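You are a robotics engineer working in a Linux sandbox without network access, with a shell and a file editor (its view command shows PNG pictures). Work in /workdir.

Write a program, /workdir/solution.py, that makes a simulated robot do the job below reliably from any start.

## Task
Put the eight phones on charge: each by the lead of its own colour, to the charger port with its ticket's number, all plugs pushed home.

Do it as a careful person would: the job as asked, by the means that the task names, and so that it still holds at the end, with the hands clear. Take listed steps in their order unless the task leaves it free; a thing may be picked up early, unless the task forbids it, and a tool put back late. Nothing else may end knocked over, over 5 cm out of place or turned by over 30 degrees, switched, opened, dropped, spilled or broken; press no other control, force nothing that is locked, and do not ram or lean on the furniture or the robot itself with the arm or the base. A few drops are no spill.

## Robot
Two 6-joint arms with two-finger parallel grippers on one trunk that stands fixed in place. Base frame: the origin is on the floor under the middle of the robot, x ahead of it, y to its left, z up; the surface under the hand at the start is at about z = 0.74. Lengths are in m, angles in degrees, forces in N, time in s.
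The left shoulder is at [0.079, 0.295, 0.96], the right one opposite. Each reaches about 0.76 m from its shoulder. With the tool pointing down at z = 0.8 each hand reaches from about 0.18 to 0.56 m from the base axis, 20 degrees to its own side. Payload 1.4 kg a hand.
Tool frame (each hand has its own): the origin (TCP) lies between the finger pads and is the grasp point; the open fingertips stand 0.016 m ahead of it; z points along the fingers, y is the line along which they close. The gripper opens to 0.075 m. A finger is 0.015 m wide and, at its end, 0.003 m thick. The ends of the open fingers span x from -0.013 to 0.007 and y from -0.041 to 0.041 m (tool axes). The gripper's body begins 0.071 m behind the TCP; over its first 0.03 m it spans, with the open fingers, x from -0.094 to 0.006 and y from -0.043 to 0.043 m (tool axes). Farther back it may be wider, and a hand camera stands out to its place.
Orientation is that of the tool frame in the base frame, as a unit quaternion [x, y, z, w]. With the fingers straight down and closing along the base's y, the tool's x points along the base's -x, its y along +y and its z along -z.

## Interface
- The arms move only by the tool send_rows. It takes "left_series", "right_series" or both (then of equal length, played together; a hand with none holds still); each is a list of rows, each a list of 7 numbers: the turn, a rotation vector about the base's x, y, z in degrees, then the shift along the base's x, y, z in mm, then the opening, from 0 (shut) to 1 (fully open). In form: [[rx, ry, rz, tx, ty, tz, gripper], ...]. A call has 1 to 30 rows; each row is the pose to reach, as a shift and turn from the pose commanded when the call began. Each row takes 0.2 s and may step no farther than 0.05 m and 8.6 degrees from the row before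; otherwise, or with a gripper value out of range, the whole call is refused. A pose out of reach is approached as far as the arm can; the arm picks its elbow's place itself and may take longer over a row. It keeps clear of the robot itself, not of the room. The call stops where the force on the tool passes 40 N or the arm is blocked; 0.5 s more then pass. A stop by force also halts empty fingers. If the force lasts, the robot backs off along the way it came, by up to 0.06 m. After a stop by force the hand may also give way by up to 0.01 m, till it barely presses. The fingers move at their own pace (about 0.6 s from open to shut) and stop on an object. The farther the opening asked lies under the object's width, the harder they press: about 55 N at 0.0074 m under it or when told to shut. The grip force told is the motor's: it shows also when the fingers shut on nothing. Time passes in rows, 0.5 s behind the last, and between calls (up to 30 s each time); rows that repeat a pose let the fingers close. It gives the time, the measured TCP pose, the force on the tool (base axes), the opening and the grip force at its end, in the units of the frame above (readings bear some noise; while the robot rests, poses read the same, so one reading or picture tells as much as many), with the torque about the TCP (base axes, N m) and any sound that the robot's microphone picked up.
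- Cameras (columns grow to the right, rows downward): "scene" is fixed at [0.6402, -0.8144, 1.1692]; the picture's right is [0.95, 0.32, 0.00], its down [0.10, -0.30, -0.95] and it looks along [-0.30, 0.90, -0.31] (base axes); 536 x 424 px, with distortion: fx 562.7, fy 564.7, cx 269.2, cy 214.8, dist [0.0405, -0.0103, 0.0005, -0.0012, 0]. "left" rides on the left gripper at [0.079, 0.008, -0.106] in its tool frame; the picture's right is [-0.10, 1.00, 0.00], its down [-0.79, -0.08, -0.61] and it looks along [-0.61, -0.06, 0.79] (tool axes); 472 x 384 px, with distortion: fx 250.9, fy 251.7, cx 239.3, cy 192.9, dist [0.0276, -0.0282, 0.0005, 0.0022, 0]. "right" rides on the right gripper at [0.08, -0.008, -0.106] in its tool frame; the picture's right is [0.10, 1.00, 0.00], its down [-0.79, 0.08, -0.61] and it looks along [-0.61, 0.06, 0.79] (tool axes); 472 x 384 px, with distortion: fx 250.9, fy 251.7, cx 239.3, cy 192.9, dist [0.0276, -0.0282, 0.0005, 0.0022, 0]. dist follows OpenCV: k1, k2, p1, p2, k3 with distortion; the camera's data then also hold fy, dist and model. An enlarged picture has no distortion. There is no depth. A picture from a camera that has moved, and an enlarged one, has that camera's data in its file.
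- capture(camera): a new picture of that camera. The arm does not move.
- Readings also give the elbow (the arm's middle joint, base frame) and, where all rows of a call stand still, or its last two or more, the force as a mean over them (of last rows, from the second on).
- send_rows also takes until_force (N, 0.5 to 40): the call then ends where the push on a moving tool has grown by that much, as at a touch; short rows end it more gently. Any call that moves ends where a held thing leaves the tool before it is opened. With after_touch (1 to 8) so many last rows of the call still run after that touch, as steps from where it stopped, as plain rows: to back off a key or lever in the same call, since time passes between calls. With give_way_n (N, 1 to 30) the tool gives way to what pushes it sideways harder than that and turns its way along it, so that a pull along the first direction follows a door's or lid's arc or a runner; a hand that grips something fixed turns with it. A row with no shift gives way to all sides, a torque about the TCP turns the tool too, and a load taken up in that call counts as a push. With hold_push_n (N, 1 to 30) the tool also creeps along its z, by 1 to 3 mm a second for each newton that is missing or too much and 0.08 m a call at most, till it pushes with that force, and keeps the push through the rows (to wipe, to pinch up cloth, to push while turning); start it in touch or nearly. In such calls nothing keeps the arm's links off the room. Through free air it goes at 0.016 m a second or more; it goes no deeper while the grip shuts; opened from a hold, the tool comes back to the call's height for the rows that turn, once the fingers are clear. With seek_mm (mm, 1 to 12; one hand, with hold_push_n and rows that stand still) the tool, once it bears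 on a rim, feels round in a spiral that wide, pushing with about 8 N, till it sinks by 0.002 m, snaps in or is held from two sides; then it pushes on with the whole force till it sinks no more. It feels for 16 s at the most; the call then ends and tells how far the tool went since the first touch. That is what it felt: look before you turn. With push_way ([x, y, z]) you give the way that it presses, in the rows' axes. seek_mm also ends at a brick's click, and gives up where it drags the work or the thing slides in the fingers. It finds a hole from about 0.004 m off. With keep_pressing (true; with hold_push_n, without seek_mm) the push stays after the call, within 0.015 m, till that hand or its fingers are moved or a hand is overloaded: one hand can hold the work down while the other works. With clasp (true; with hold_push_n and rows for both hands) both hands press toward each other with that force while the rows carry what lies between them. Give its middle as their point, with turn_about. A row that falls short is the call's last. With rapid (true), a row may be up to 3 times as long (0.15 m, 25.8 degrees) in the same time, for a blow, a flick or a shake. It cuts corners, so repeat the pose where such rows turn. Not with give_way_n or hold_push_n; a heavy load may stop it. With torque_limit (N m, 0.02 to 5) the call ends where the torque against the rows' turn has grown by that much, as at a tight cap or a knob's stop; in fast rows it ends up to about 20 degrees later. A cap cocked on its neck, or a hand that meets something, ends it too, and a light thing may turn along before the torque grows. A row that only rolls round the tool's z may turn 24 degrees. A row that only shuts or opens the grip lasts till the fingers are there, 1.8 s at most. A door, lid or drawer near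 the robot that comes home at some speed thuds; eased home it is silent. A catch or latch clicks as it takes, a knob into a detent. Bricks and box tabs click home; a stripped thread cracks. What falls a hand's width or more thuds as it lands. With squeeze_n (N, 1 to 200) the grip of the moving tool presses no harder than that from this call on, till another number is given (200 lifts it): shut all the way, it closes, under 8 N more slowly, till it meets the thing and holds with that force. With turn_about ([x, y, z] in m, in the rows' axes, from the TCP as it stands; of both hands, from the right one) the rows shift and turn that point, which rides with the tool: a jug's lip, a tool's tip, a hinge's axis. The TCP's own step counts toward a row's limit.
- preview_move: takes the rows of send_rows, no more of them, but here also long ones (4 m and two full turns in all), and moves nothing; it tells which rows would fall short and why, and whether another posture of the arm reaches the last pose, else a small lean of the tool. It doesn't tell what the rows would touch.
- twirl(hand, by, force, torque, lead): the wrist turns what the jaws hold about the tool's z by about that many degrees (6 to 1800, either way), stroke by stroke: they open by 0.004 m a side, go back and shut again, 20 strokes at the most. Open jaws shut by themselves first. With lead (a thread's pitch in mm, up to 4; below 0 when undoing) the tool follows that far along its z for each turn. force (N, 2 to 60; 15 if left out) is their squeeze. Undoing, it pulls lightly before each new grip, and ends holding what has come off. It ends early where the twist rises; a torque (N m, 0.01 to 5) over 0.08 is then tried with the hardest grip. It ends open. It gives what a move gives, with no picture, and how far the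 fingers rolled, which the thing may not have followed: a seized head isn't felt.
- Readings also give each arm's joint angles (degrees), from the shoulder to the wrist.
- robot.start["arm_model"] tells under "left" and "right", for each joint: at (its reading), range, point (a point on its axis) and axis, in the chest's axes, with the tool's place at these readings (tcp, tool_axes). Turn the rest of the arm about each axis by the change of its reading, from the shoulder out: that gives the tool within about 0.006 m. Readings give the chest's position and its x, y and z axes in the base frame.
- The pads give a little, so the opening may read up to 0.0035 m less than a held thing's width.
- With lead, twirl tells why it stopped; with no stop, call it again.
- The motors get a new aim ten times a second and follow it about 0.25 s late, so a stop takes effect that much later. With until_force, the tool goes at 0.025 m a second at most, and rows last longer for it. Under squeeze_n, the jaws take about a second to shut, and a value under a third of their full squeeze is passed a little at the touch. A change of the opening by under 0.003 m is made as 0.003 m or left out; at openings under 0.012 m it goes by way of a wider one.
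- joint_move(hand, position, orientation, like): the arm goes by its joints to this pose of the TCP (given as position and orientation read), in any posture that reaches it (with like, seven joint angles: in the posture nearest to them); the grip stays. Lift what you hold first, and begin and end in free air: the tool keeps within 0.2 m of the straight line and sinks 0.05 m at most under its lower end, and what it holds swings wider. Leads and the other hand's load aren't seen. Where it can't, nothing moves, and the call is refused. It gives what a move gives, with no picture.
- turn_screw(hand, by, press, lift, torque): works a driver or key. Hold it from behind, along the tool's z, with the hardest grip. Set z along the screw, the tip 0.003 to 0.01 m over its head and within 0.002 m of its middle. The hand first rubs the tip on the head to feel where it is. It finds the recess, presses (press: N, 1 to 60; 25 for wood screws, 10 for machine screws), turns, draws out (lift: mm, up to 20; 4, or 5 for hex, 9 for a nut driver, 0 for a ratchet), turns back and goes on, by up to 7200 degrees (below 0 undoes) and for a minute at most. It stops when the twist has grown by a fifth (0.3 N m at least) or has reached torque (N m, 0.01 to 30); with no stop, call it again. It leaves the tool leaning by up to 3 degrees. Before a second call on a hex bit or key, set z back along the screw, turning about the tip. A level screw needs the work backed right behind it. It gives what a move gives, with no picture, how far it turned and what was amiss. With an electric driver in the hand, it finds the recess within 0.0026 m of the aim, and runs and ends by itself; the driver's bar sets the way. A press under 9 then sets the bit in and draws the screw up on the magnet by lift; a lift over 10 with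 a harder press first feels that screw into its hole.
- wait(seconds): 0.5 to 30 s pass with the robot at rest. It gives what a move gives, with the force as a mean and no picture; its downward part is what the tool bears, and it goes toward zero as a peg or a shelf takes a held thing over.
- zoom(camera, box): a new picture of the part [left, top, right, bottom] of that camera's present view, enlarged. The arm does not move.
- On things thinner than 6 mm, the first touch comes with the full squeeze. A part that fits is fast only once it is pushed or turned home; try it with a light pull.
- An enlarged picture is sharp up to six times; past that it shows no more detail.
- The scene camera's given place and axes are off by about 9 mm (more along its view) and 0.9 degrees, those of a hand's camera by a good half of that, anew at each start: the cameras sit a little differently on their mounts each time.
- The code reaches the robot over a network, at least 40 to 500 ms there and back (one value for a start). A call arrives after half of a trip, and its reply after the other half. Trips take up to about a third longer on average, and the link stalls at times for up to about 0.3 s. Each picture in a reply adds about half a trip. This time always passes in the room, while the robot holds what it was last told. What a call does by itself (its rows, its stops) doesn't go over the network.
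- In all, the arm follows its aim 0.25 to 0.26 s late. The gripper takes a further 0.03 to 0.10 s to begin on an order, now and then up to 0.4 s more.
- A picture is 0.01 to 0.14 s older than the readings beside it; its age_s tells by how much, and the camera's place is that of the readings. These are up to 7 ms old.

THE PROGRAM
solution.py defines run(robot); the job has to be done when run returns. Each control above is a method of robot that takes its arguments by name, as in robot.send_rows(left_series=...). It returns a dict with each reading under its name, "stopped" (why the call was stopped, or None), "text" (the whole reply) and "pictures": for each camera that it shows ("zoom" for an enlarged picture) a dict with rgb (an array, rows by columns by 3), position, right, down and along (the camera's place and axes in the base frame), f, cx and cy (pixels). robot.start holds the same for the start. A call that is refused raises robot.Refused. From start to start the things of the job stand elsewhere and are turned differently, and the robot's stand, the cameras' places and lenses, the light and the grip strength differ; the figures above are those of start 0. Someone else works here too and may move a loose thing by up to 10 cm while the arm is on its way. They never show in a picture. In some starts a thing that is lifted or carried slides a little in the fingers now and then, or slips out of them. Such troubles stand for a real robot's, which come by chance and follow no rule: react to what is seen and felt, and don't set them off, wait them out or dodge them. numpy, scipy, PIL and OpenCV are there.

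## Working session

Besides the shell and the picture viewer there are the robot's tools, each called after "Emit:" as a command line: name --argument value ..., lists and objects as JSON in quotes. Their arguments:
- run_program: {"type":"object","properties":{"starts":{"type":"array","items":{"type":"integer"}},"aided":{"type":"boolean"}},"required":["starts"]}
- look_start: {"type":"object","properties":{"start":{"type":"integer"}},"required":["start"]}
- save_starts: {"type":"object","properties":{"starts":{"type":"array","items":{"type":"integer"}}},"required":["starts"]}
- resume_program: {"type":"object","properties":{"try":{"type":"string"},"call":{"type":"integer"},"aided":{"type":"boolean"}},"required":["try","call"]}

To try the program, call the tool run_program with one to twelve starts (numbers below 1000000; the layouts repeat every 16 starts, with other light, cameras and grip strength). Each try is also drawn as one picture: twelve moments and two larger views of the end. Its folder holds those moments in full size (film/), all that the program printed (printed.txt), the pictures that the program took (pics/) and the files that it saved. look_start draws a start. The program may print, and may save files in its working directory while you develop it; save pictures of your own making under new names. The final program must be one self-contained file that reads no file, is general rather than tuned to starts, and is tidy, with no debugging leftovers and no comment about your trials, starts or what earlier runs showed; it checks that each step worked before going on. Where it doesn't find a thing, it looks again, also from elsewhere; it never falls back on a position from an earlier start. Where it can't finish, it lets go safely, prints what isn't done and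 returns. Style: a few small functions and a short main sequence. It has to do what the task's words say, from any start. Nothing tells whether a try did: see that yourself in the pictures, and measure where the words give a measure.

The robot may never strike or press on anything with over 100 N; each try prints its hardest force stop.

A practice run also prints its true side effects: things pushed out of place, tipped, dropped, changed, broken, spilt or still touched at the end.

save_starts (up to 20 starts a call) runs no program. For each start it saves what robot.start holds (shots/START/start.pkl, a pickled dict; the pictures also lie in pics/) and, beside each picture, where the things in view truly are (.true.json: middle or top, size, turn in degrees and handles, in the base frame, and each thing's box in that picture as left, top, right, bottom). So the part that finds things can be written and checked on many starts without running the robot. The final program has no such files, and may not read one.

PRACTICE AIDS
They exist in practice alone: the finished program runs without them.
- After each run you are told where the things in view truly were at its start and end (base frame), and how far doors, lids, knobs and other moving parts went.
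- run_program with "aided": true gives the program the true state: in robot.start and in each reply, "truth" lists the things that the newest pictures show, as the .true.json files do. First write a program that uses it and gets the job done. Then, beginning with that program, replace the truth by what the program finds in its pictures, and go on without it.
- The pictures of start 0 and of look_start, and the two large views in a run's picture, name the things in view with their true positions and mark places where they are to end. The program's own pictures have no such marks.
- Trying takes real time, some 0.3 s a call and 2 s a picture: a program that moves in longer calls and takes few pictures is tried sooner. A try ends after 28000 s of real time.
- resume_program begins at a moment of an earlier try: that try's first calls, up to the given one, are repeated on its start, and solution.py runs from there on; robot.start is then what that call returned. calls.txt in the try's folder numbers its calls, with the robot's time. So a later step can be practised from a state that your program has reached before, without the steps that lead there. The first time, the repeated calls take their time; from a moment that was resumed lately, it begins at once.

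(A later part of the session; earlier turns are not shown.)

Emit:
run_program --starts '[13,9,5,14]'

```text
start 13: the program ran to its end; ended at 66 s after 46 calls; force stops 0; side effects: none; picture: runs/006_start13/film.png
truly, at the start (base frame, m): red charging lead middle [0.292, 0.259, 0.742]; red wide plug middle [0.371, 0.296, 0.745], turned -78.0 degrees; red slim plug middle [0.379, 0.257, 0.744], turned -78.0 degrees; yellow charging lead middle [0.262, 0.132, 0.743]; yellow wide plug middle [0.349, 0.147, 0.745], turned -91.0 degrees; yellow slim plug middle [0.342, 0.106, 0.745], turned -94.0 degrees; blue charging lead middle [0.303, 0.36, 0.742]; blue wide plug middle [0.378, 0.403, 0.745], turned -73.0 degrees; blue slim plug middle [0.388, 0.365, 0.744], turned -73.0 degrees; white charging lead middle [0.329, -0.052, 0.742]; white wide plug middle [0.412, -0.023, 0.745], turned -83.0 degrees; white slim plug middle [0.415, -0.063, 0.744], turned -83.0 degrees; green charging lead middle [0.329, 0.101, 0.742]; green wide plug middle [0.41, 0.133, 0.745], turned -82.0 degrees; green slim plug middle [0.415, 0.093, 0.744], turned -82.0 degrees; pink charging lead middle [0.264, 0.046, 0.742]
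truly, at the end (base frame, m): red charging lead middle [0.292, 0.259, 0.742]; red wide plug middle [0.371, 0.296, 0.745], turned -78.0 degrees; red slim plug middle [0.379, 0.257, 0.744], turned -78.0 degrees; yellow charging lead middle [0.262, 0.132, 0.743]; yellow wide plug middle [0.349, 0.147, 0.745], turned -91.0 degrees; yellow slim plug middle [0.342, 0.106, 0.745], turned -94.0 degrees; blue charging lead middle [0.303, 0.36, 0.742]; blue wide plug middle [0.378, 0.403, 0.745], turned -73.0 degrees; blue slim plug middle [0.388, 0.365, 0.744], turned -73.0 degrees; white charging lead middle [0.329, -0.052, 0.742]; white wide plug middle [0.412, -0.023, 0.745], turned -83.0 degrees; white slim plug middle [0.415, -0.063, 0.744], turned -83.0 degrees; green charging lead middle [0.329, 0.101, 0.742]; green wide plug middle [0.41, 0.133, 0.745], turned -82.0 degrees; green slim plug middle [0.415, 0.093, 0.744], turned -82.0 degrees; pink charging lead middle [0.264, 0.046, 0.742]
left rack [-0.05792305  0.45851688  0.06628906  0.74042337] 0.447077917
fingers False [0.1, -0.0, -0.0] [-0.1, -0.5, 1.6]
[-0.17, 0.08, 0.07] marks 8 move err [-0.1, -0.1, -0.2] [0.4, 0.1, -0.0] pred err [1.1, 0.9, 0.2] [-6.0, -1.1, -2.5] 0.25
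[-0.05, 0.04, 0.08] marks 12 move err [0.0, 0.4, 0.2] [0.5, 0.1, 0.6] pred err [-0.8, 0.2, -0.3] [10.3, -4.8, 10.4] 0.21
[-0.12, 0.13, 0.13] marks 9 move err [0.0, -0.3, -0.6] [-0.5, 1.7, 1.1] pred err [-0.2, 0.1, 0.3] [0.8, -0.8, -1.3] 0.23
[-0.05, 0.2, 0.08] marks 10 move err [-0.0, 0.1, 0.1] [-0.3, 2.7, 1.1] pred err [-0.1, 0.3, 0.2] [-0.3, 0.6, -0.3] 0.22
[-0.1, 0.28, 0.06] marks 6 move err [0.1, -0.3, -0.2] [-1.5, -3.8, -2.7] pred err [-0.0, 0.3, 0.0] [-3.0, -1.3, -0.5] 0.24
[-0.12, 0.2, 0.05] marks 8 move err [0.0, -0.3, -0.4] [0.4, 0.5, 1.9] pred err [-0.2, -0.3, 0.1] [-3.3, 0.4, 1.0] 0.19
[0.2, 1.9, -2.7, 4.1, -0.2, 3.1] [-0.012 -0.051 -0.068] [-0.2, 0.4, -0.3] [2.2, -5.7, 13.5] [-0.0174  0.4675  0.0735  0.7382]
right rack [0.01151201 0.48524593 0.09068008 0.7396609 ] 0.40227425799999983
fingers False [-0.0, -0.0, -0.1] [0.1, 0.5, -0.6]
[-0.17, 0.08, 0.07] marks 10 move err [-0.1, 0.1, 0.1] [0.8, -0.5, -1.1] pred err [0.2, -0.3, -0.1] [7.6, -4.8, -10.9] 0.23
[-0.05, 0.04, 0.08] marks 14 move err [0.5, 0.3, -0.1] [-1.0, 3.6, -0.2] pred err [0.8, 0.4, 0.8] [3.7, 8.0, 5.4] 0.23
[-0.12, 0.13, 0.13] marks 12 move err [-0.3, -0.4, 0.1] [0.3, -0.6, 0.9] pred err [-0.0, -0.1, -0.3] [-0.8, -2.9, 3.9] 0.22
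[-0.05, 0.2, 0.08] marks 13 move err [-0.1, 0.4, 0.4] [-0.5, 0.6, -1.2] pred err [-0.2, 0.0, -0.1] [5.2, -7.3, 0.4] 0.22
[-0.1, 0.28, 0.06] marks 8 move err [-0.1, -0.4, -0.3] [-2.6, 0.3, 1.7] pred err [0.2, 0.4, -0.2] [3.1, -7.5, -2.8] 0.24
[-0.12, 0.2, 0.05] marks 9 move err [0.1, -0.2, 0.6] [2.6, 1.6, 0.9] pred err [0.5, -0.3, -0.1] [-4.4, -2.8, 1.5] 0.18
[-7.4, 3.1, -3.7, 0.6, -0.0, -0.4] [-0.002 -0.131 -0.041] [-0.1, -0.4, -0.2] [4.6, -3.5, -6.3] [-0.1209  0.5319  0.0545  0.7341]

start 9: the program crashed; ended at 36 s after 29 calls; force stops 0; side effects: none; picture: runs/006_start9/film.png
truly, at the start (base frame, m): red charging lead middle [0.238, 0.357, 0.742]; red wide plug middle [0.323, 0.376, 0.745], turned -90.0 degrees; red slim plug middle [0.322, 0.336, 0.744], turned -90.0 degrees; yellow charging lead middle [0.325, 0.248, 0.742]; yellow wide plug middle [0.41, 0.231, 0.745], turned -115.0 degrees; yellow slim plug middle [0.392, 0.195, 0.744], turned -115.0 degrees; blue charging lead middle [0.3, 0.506, 0.742]; blue wide plug middle [0.384, 0.485, 0.745], turned -117.0 degrees; blue slim plug middle [0.365, 0.45, 0.744], turned -117.0 degrees; white charging lead middle [0.34, 0.055, 0.742]; white wide plug middle [0.426, 0.07, 0.745], turned -93.0 degrees; white slim plug middle [0.423, 0.03, 0.744], turned -93.0 degrees; green charging lead middle [0.355, 0.337, 0.742]; green wide plug middle [0.423, 0.384, 0.745], turned -108.0 degrees; green slim plug middle [0.41, 0.347, 0.744], turned -108.0 degrees; pink charging lead middle [0.265, 0.116, 0.742]
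truly, at the end (base frame, m): red charging lead middle [0.238, 0.357, 0.742]; red wide plug middle [0.323, 0.376, 0.745], turned -90.0 degrees; red slim plug middle [0.322, 0.336, 0.744], turned -90.0 degrees; yellow charging lead middle [0.325, 0.248, 0.742]; yellow wide plug middle [0.41, 0.231, 0.745], turned -115.0 degrees; yellow slim plug middle [0.392, 0.195, 0.744], turned -115.0 degrees; blue charging lead middle [0.3, 0.506, 0.742]; blue wide plug middle [0.384, 0.485, 0.745], turned -117.0 degrees; blue slim plug middle [0.365, 0.45, 0.744], turned -117.0 degrees; white charging lead middle [0.34, 0.055, 0.742]; white wide plug middle [0.426, 0.07, 0.745], turned -93.0 degrees; white slim plug middle [0.423, 0.03, 0.744], turned -93.0 degrees; green charging lead middle [0.355, 0.337, 0.742]; green wide plug middle [0.423, 0.384, 0.745], turned -108.0 degrees; green slim plug middle [0.41, 0.347, 0.744], turned -108.0 degrees; pink charging lead middle [0.265, 0.116, 0.742]
left rack [-0.02087141  0.47968876  0.18408193  0.73786778] 0.3587006209999999
fingers False [0.1, 0.0, -0.0] [0.2, 3.1, -3.6]
[-0.17, 0.08, 0.07] marks 8 move err [-0.0, -0.1, -0.2] [-0.3, -1.2, 0.4] pred err [-0.1, -0.1, 0.3] [4.3, 4.0, -3.5] 0.25
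[-0.05, 0.04, 0.08] marks 12 move err [-0.1, 0.1, -0.1] [0.7, -1.1, 1.8] pred err [-0.5, 0.3, -0.3] [5.4, -3.3, 4.6] 0.24
[-0.12, 0.13, 0.13] marks 8 move err [0.5, -0.2, 0.2] [-1.3, 2.1, -1.1] pred err [-0.6, -0.0, 0.0] [2.8, -0.9, -2.4] 0.24
[-0.05, 0.2, 0.08] marks 10 move err [0.1, 0.6, 0.1] [-1.2, -0.2, 1.7] pred err [-0.4, 0.3, -0.0] [0.2, -1.1, 0.2] 0.21
[-0.1, 0.28, 0.06] marks 3 move err [0.2, -0.3, -0.1] [0.5, -1.5, -2.0] pred err [0.0, 0.0, -0.1] [0.4, 1.5, -0.3] 0.21
[-0.12, 0.2, 0.05] marks 7 move err [-0.2, -0.4, -0.4] [2.1, 0.9, 0.9] pred err [-0.1, -0.1, -0.0] [-2.8, -1.6, 0.9] 0.19
[-0.1, 1.8, -3.3, 1.9, -1.4, 1.0] [-0.033 -0.03   0.003] [-0.4, 0.5, 0.1] [1.4, -1.6, -7.4] [-0.0073  0.4787  0.1825  0.7351]
Traceback (most recent call last):
  File "solution.py", line 428, in run
    robot.tag='rack';t0=time.process_time(); v=a.find_rack(); print(a.side,'rack',a.state[a.RACK],time.process_time()-t0)
                                               ~~~~~~~~~~~^^
  File "solution.py", line 377, in find_rack
    raise Trouble("the charger wasn't found")
<run_path>.Trouble: the charger wasn't found

start 5: the program crashed; ended at 34 s after 27 calls; force stops 0; side effects: none; picture: runs/006_start5/film.png
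truly, at the start (base frame, m): red charging lead middle [0.371, 0.289, 0.742]; red wide plug middle [0.457, 0.305, 0.745], turned -92.0 degrees; red slim plug middle [0.454, 0.265, 0.744], turned -92.0 degrees; yellow charging lead middle [0.302, 0.102, 0.742]; yellow wide plug middle [0.388, 0.115, 0.745], turned -95.0 degrees; yellow slim plug middle [0.383, 0.075, 0.744], turned -95.0 degrees; blue charging lead middle [0.319, 0.392, 0.742]; blue wide plug middle [0.406, 0.391, 0.745], turned -104.0 degrees; blue slim plug middle [0.395, 0.352, 0.744], turned -104.0 degrees; white charging lead middle [0.318, -0.071, 0.742]; white wide plug middle [0.392, -0.025, 0.745], turned -71.0 degrees; white slim plug middle [0.404, -0.063, 0.744], turned -71.0 degrees; green charging lead middle [0.317, 0.232, 0.742]; green wide plug middle [0.403, 0.221, 0.745], turned -110.0 degrees; green slim plug middle [0.388, 0.184, 0.744], turned -110.0 degrees; pink charging lead middle [0.377, 0.029, 0.742]
truly, at the end (base frame, m): red charging lead middle [0.371, 0.289, 0.742]; red wide plug middle [0.457, 0.305, 0.745], turned -92.0 degrees; red slim plug middle [0.454, 0.265, 0.744], turned -92.0 degrees; yellow charging lead middle [0.302, 0.102, 0.742]; yellow wide plug middle [0.388, 0.115, 0.745], turned -95.0 degrees; yellow slim plug middle [0.383, 0.075, 0.744], turned -95.0 degrees; blue charging lead middle [0.319, 0.392, 0.742]; blue wide plug middle [0.406, 0.391, 0.745], turned -104.0 degrees; blue slim plug middle [0.395, 0.352, 0.744], turned -104.0 degrees; white charging lead middle [0.318, -0.071, 0.742]; white wide plug middle [0.392, -0.025, 0.745], turned -71.0 degrees; white slim plug middle [0.404, -0.063, 0.744], turned -71.0 degrees; green charging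 lead middle [0.317, 0.232, 0.742]; green wide plug middle [0.403, 0.221, 0.745], turned -110.0 degrees; green slim plug middle [0.388, 0.184, 0.744], turned -110.0 degrees; pink charging lead middle [0.377, 0.029, 0.742]
left rack [-0.005545    0.53678353  0.08407029  0.73860634] 0.3043574189999999
fingers False [-0.1, 0.0, 0.1] [0.2, 2.0, -3.3]
[-0.17, 0.08, 0.07] marks 10 move err [0.0, -0.1, -0.1] [-0.4, 0.6, -0.9] pred err [-0.3, -0.5, -0.1] [-1.4, 4.0, -4.8] 0.22
[-0.05, 0.04, 0.08] marks 11 move err [-0.3, 0.5, -0.0] [-1.8, 0.4, -0.5] pred err [-1.1, 0.0, -0.4] [8.4, -3.8, 8.5] 0.24
[-0.12, 0.13, 0.13] marks 11 move err [0.5, -0.3, -0.0] [0.2, 1.5, 1.3] pred err [-0.6, -0.1, -0.0] [3.7, -0.9, -4.5] 0.23
[-0.05, 0.2, 0.08] marks 10 move err [0.0, -0.1, -0.1] [-2.5, 0.6, 2.1] pred err [0.1, 0.1, 0.2] [0.2, 3.1, -1.1] 0.21
[-0.1, 0.28, 0.06] marks 6 move err [0.5, -0.4, 0.3] [1.3, -1.4, 0.1] pred err [-0.3, 0.3, 0.0] [-0.5, 0.4, -0.2] 0.21
[-0.12, 0.2, 0.05] marks 7 move err [-0.5, -0.0, -0.5] [0.4, -1.0, -0.5] pred err [0.1, -0.1, -0.3] [-3.1, -3.9, -0.9] 0.17
[-0.1, 1.5, -3.5, -0.6, -0.8, -0.8] [-0.028 -0.084  0.011] [-0.4, 0.8, 0.5] [4.0, -2.1, -5.2] [-0.0092  0.5401  0.0786  0.7358]
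Traceback (most recent call last):
  File "solution.py", line 428, in run
    robot.tag='rack';t0=time.process_time(); v=a.find_rack(); print(a.side,'rack',a.state[a.RACK],time.process_time()-t0)
                                               ~~~~~~~~~~~^^
  File "solution.py", line 377, in find_rack
    raise Trouble("the charger wasn't found")
<run_path>.Trouble: the charger wasn't found

start 14: the program ran to its end; ended at 41 s after 36 calls; force stops 0; side effects: none; picture: runs/006_start14/film.png
truly, at the start (base frame, m): red charging lead middle [0.345, 0.291, 0.743]; red wide plug middle [0.428, 0.303, 0.745], turned -97.0 degrees; red slim plug middle [0.43, 0.27, 0.744], turned -92.0 degrees; yellow charging lead middle [0.328, 0.129, 0.742]; yellow wide plug middle [0.414, 0.142, 0.745], turned -95.0 degrees; yellow slim plug middle [0.409, 0.102, 0.744], turned -95.0 degrees; blue charging lead middle [0.336, 0.336, 0.744]; blue wide plug middle [0.409, 0.387, 0.745], turned -67.0 degrees; blue slim plug middle [0.42, 0.346, 0.744], turned -68.0 degrees; white charging lead middle [0.371, -0.069, 0.742]; white wide plug middle [0.446, -0.024, 0.745], turned -72.0 degrees; white slim plug middle [0.457, -0.062, 0.744], turned -72.0 degrees; green charging lead middle [0.388, 0.195, 0.742]; green wide plug middle [0.473, 0.218, 0.745], turned -87.0 degrees; green slim plug middle [0.473, 0.178, 0.744], turned -87.0 degrees; pink charging lead middle [0.39, 0.059, 0.742]
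truly, at the end (base frame, m): red charging lead middle [0.345, 0.291, 0.743]; red wide plug middle [0.428, 0.303, 0.745], turned -97.0 degrees; red slim plug middle [0.43, 0.27, 0.744], turned -92.0 degrees; yellow charging lead middle [0.328, 0.129, 0.742]; yellow wide plug middle [0.414, 0.142, 0.745], turned -95.0 degrees; yellow slim plug middle [0.409, 0.102, 0.744], turned -95.0 degrees; blue charging lead middle [0.336, 0.336, 0.744]; blue wide plug middle [0.409, 0.387, 0.745], turned -67.0 degrees; blue slim plug middle [0.42, 0.346, 0.744], turned -68.0 degrees; white charging lead middle [0.371, -0.069, 0.742]; white wide plug middle [0.446, -0.024, 0.745], turned -72.0 degrees; white slim plug middle [0.457, -0.062, 0.744], turned -72.0 degrees; green charging lead middle [0.388, 0.195, 0.742]; green wide plug middle [0.473, 0.218, 0.745], turned -87.0 degrees; green slim plug middle [0.473, 0.178, 0.744], turned -87.0 degrees; pink charging lead middle [0.39, 0.059, 0.742]
left rack [0.01675477 0.51351458 0.0940989  0.73791469] 0.29151839499999993
fingers False [0.1, 0.0, 0.1] [0.1, 3.1, -3.2]
[-0.17, 0.08, 0.07] marks 0 move err [0.2, -0.2, 0.3] [0.4, -0.5, 0.3] pred err [0.0, 0.0, 0.0] [0.0, 0.0, 0.0] 0.14
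[-0.05, 0.04, 0.08] marks 12 move err [-0.6, 0.3, -0.1] [-2.0, -0.9, -0.5] pred err [-0.3, -0.2, -0.0] [2.5, 6.6, -2.2] 0.24
[-0.12, 0.13, 0.13] marks 9 move err [0.6, -0.1, -0.3] [-0.3, 0.4, 1.5] pred err [0.1, -0.1, 0.1] [-4.2, 0.8, 1.3] 0.22
[-0.05, 0.2, 0.08] marks 10 move err [-0.1, 0.2, -0.1] [0.3, -0.2, 1.6] pred err [0.2, 0.2, 0.0] [-0.7, 1.5, -1.1] 0.25
[-0.1, 0.28, 0.06] marks 6 move err [-0.1, -0.3, 0.2] [0.6, -1.2, -1.0] pred err [0.1, 0.2, 0.3] [-1.1, 4.5, -0.9] 0.22
[-0.12, 0.2, 0.05] marks 7 move err [-0.2, -0.0, -0.4] [0.7, 0.3, 1.0] pred err [-0.1, 0.1, -0.1] [-5.8, -4.0, -0.8] 0.19
[-0.2, 2.0, -4.1, 2.7, -0.5, -2.2] [-0.016 -0.061  0.057] [0.5, -0.3, 0.0] [1.7, 3.2, 5.5] [-0.004   0.5306  0.0824  0.7394]
right rack [-0.01348919  0.52355412  0.07907585  0.73882322] 0.30744367000000006
fingers False [0.1, 0.0, -0.2] [0.1, 1.8, -1.2]
[-0.17, 0.08, 0.07] marks 11 move err [-0.1, -0.1, 0.2] [0.1, -0.5, -0.7] pred err [0.5, -0.0, -0.2] [1.1, -5.4, -9.5] 0.25
[-0.05, 0.04, 0.08] marks 16 move err [-0.1, 0.3, -0.0] [-2.2, -1.2, 1.6] pred err [0.6, 0.1, 0.4] [4.9, 2.9, 5.1] 0.22
[-0.12, 0.13, 0.13] marks 12 move err [-0.2, -0.3, -0.3] [1.7, 3.0, -0.6] pred err [-0.1, -0.2, -0.4] [1.4, -5.5, 3.5] 0.25
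[-0.05, 0.2, 0.08] marks 13 move err [0.1, 0.5, 0.4] [-2.6, 1.1, -1.2] pred err [-0.5, -0.0, -0.2] [5.6, -6.8, -1.5] 0.21
[-0.1, 0.28, 0.06] marks 5 move err [-0.3, -0.2, -0.1] [-2.1, 0.6, 0.1] pred err [0.0, 0.5, -0.4] [2.2, -11.8, -2.8] 0.21
[-0.12, 0.2, 0.05] marks 9 move err [0.0, 0.2, 0.4] [2.3, 1.4, 2.0] pred err [0.4, -0.1, 0.0] [-4.6, -1.6, 0.7] 0.17
[-7.4, 2.8, -3.0, 1.9, -0.5, -1.9] [-0.001 -0.129 -0.002] [0.5, 0.1, -0.1] [9.8, -0.2, -6.4] [-0.1291  0.5718  0.0454  0.7328]
```

```bash
cd /workdir; cat runs/006*/printed.txt | cut -c1-200
```

```text
left rack [-0.05792305  0.45851688  0.06628906  0.74042337] 0.447077917
fingers False [0.1, -0.0, -0.0] [-0.1, -0.5, 1.6]
[-0.17, 0.08, 0.07] marks 8 move err [-0.1, -0.1, -0.2] [0.4, 0.1, -0.0] pred err [1.1, 0.9, 0.2] [-6.0, -1.1, -2.5] 0.25
[-0.05, 0.04, 0.08] marks 12 move err [0.0, 0.4, 0.2] [0.5, 0.1, 0.6] pred err [-0.8, 0.2, -0.3] [10.3, -4.8, 10.4] 0.21
[-0.12, 0.13, 0.13] marks 9 move err [0.0, -0.3, -0.6] [-0.5, 1.7, 1.1] pred err [-0.2, 0.1, 0.3] [0.8, -0.8, -1.3] 0.23
[-0.05, 0.2, 0.08] marks 10 move err [-0.0, 0.1, 0.1] [-0.3, 2.7, 1.1] pred err [-0.1, 0.3, 0.2] [-0.3, 0.6, -0.3] 0.22
[-0.1, 0.28, 0.06] marks 6 move err [0.1, -0.3, -0.2] [-1.5, -3.8, -2.7] pred err [-0.0, 0.3, 0.0] [-3.0, -1.3, -0.5] 0.24
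[-0.12, 0.2, 0.05] marks 8 move err [0.0, -0.3, -0.4] [0.4, 0.5, 1.9] pred err [-0.2, -0.3, 0.1] [-3.3, 0.4, 1.0] 0.19
[0.2, 1.9, -2.7, 4.1, -0.2, 3.1] [-0.012 -0.051 -0.068] [-0.2, 0.4, -0.3] [2.2, -5.7, 13.5] [-0.0174  0.4675  0.0735  0.7382]
right rack [0.01151201 0.48524593 0.09068008 0.7396609 ] 0.40227425799999983
fingers False [-0.0, -0.0, -0.1] [0.1, 0.5, -0.6]
[-0.17, 0.08, 0.07] marks 10 move err [-0.1, 0.1, 0.1] [0.8, -0.5, -1.1] pred err [0.2, -0.3, -0.1] [7.6, -4.8, -10.9] 0.23
[-0.05, 0.04, 0.08] marks 14 move err [0.5, 0.3, -0.1] [-1.0, 3.6, -0.2] pred err [0.8, 0.4, 0.8] [3.7, 8.0, 5.4] 0.23
[-0.12, 0.13, 0.13] marks 12 move err [-0.3, -0.4, 0.1] [0.3, -0.6, 0.9] pred err [-0.0, -0.1, -0.3] [-0.8, -2.9, 3.9] 0.22
[-0.05, 0.2, 0.08] marks 13 move err [-0.1, 0.4, 0.4] [-0.5, 0.6, -1.2] pred err [-0.2, 0.0, -0.1] [5.2, -7.3, 0.4] 0.22
[-0.1, 0.28, 0.06] marks 8 move err [-0.1, -0.4, -0.3] [-2.6, 0.3, 1.7] pred err [0.2, 0.4, -0.2] [3.1, -7.5, -2.8] 0.24
[-0.12, 0.2, 0.05] marks 9 move err [0.1, -0.2, 0.6] [2.6, 1.6, 0.9] pred err [0.5, -0.3, -0.1] [-4.4, -2.8, 1.5] 0.18
[-7.4, 3.1, -3.7, 0.6, -0.0, -0.4] [-0.002 -0.131 -0.041] [-0.1, -0.4, -0.2] [4.6, -3.5, -6.3] [-0.1209  0.5319  0.0545  0.7341]
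left rack [0.01675477 0.51351458 0.0940989  0.73791469] 0.29151839499999993
fingers False [0.1, 0.0, 0.1] [0.1, 3.1, -3.2]
[-0.17, 0.08, 0.07] marks 0 move err [0.2, -0.2, 0.3] [0.4, -0.5, 0.3] pred err [0.0, 0.0, 0.0] [0.0, 0.0, 0.0] 0.14
[-0.05, 0.04, 0.08] marks 12 move err [-0.6, 0.3, -0.1] [-2.0, -0.9, -0.5] pred err [-0.3, -0.2, -0.0] [2.5, 6.6, -2.2] 0.24
[-0.12, 0.13, 0.13] marks 9 move err [0.6, -0.1, -0.3] [-0.3, 0.4, 1.5] pred err [0.1, -0.1, 0.1] [-4.2, 0.8, 1.3] 0.22
[-0.05, 0.2, 0.08] marks 10 move err [-0.1, 0.2, -0.1] [0.3, -0.2, 1.6] pred err [0.2, 0.2, 0.0] [-0.7, 1.5, -1.1] 0.25
[-0.1, 0.28, 0.06] marks 6 move err [-0.1, -0.3, 0.2] [0.6, -1.2, -1.0] pred err [0.1, 0.2, 0.3] [-1.1, 4.5, -0.9] 0.22
[-0.12, 0.2, 0.05] marks 7 move err [-0.2, -0.0, -0.4] [0.7, 0.3, 1.0] pred err [-0.1, 0.1, -0.1] [-5.8, -4.0, -0.8] 0.19
[-0.2, 2.0, -4.1, 2.7, -0.5, -2.2] [-0.016 -0.061  0.057] [0.5, -0.3, 0.0] [1.7, 3.2, 5.5] [-0.004   0.5306  0.0824  0.7394]
right rack [-0.01348919  0.52355412  0.07907585  0.73882322] 0.30744367000000006
fingers False [0.1, 0.0, -0.2] [0.1, 1.8, -1.2]
[-0.17, 0.08, 0.07] marks 11 move err [-0.1, -0.1, 0.2] [0.1, -0.5, -0.7] pred err [0.5, -0.0, -0.2] [1.1, -5.4, -9.5] 0.25
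[-0.05, 0.04, 0.08] marks 16 move err [-0.1, 0.3, -0.0] [-2.2, -1.2, 1.6] pred err [0.6, 0.1, 0.4] [4.9, 2.9, 5.1] 0.22
[-0.12, 0.13, 0.13] marks 12 move err [-0.2, -0.3, -0.3] [1.7, 3.0, -0.6] pred err [-0.1, -0.2, -0.4] [1.4, -5.5, 3.5] 0.25
[-0.05, 0.2, 0.08] marks 13 move err [0.1, 0.5, 0.4] [-2.6, 1.1, -1.2] pred err [-0.5, -0.0, -0.2] [5.6, -6.8, -1.5] 0.21
[-0.1, 0.28, 0.06] marks 5 move err [-0.3, -0.2, -0.1] [-2.1, 0.6, 0.1] pred err [0.0, 0.5, -0.4] [2.2, -11.8, -2.8] 0.21
[-0.12, 0.2, 0.05] marks 9 move err [0.0, 0.2, 0.4] [2.3, 1.4, 2.0] pred err [0.4, -0.1, 0.0] [-4.6, -1.6, 0.7] 0.17
[-7.4, 2.8, -3.0, 1.9, -0.5, -1.9] [-0.001 -0.129 -0.002] [0.5, 0.1, -0.1] [9.8, -0.2, -6.4] [-0.1291  0.5718  0.0454  0.7328]
left rack [-0.005545    0.53678353  0.08407029  0.73860634] 0.3043574189999999
fingers False [-0.1, 0.0, 0.1] [0.2, 2.0, -3.3]
[-0.17, 0.08, 0.07] marks 10 move err [0.0, -0.1, -0.1] [-0.4, 0.6, -0.9] pred err [-0.3, -0.5, -0.1] [-1.4, 4.0, -4.8] 0.22
[-0.05, 0.04, 0.08] marks 11 move err [-0.3, 0.5, -0.0] [-1.8, 0.4, -0.5] pred err [-1.1, 0.0, -0.4] [8.4, -3.8, 8.5] 0.24
[-0.12, 0.13, 0.13] marks 11 move err [0.5, -0.3, -0.0] [0.2, 1.5, 1.3] pred err [-0.6, -0.1, -0.0] [3.7, -0.9, -4.5] 0.23
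[-0.05, 0.2, 0.08] marks 10 move err [0.0, -0.1, -0.1] [-2.5, 0.6, 2.1] pred err [0.1, 0.1, 0.2] [0.2, 3.1, -1.1] 0.21
[-0.1, 0.28, 0.06] marks 6 move err [0.5, -0.4, 0.3] [1.3, -1.4, 0.1] pred err [-0.3, 0.3, 0.0] [-0.5, 0.4, -0.2] 0.21
[-0.12, 0.2, 0.05] marks 7 move err [-0.5, -0.0, -0.5] [0.4, -1.0, -0.5] pred err [0.1, -0.1, -0.3] [-3.1, -3.9, -0.9] 0.17
[-0.1, 1.5, -3.5, -0.6, -0.8, -0.8] [-0.028 -0.084  0.011] [-0.4, 0.8, 0.5] [4.0, -2.1, -5.2] [-0.0092  0.5401  0.0786  0.7358]
Traceback (most recent call last):
  File "solution.py", line 428, in run
    robot.tag='rack';t0=time.process_time(); v=a.find_rack(); print(a.side,'rack',a.state[a.RACK],time.process_time()-t0)
                                               ~~~~~~~~~~~^^
  File "solution.py", line 377, in find_rack
    raise Trouble("the charger wasn't found")
<run_path>.Trouble: the charger wasn't found
left rack [-0.02087141  0.47968876  0.18408193  0.73786778] 0.3587006209999999
fingers False [0.1, 0.0, -0.0] [0.2, 3.1, -3.6]
[-0.17, 0.08, 0.07] marks 8 move err [-0.0, -0.1, -0.2] [-0.3, -1.2, 0.4] pred err [-0.1, -0.1, 0.3] [4.3, 4.0, -3.5] 0.25
[-0.05, 0.04, 0.08] marks 12 move err [-0.1, 0.1, -0.1] [0.7, -1.1, 1.8] pred err [-0.5, 0.3, -0.3] [5.4, -3.3, 4.6] 0.24
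[-0.12, 0.13, 0.13] marks 8 move err [0.5, -0.2, 0.2] [-1.3, 2.1, -1.1] pred err [-0.6, -0.0, 0.0] [2.8, -0.9, -2.4] 0.24
[-0.05, 0.2, 0.08] marks 10 move err [0.1, 0.6, 0.1] [-1.2, -0.2, 1.7] pred err [-0.4, 0.3, -0.0] [0.2, -1.1, 0.2] 0.21
[-0.1, 0.28, 0.06] marks 3 move err [0.2, -0.3, -0.1] [0.5, -1.5, -2.0] pred err [0.0, 0.0, -0.1] [0.4, 1.5, -0.3] 0.21
[-0.12, 0.2, 0.05] marks 7 move err [-0.2, -0.4, -0.4] [2.1, 0.9, 0.9] pred err [-0.1, -0.1, -0.0] [-2.8, -1.6, 0.9] 0.19
[-0.1, 1.8, -3.3, 1.9, -1.4, 1.0] [-0.033 -0.03   0.003] [-0.4, 0.5, 0.1] [1.4, -1.6, -7.4] [-0.0073  0.4787  0.1825  0.7351]
Traceback (most recent call last):
  File "solution.py", line 428, in run
    robot.tag='rack';t0=time.process_time(); v=a.find_rack(); print(a.side,'rack',a.state[a.RACK],time.process_time()-t0)
                                               ~~~~~~~~~~~^^
  File "solution.py", line 377, in find_rack
    raise Trouble("the charger wasn't found")
<run_path>.Trouble: the charger wasn't found
```

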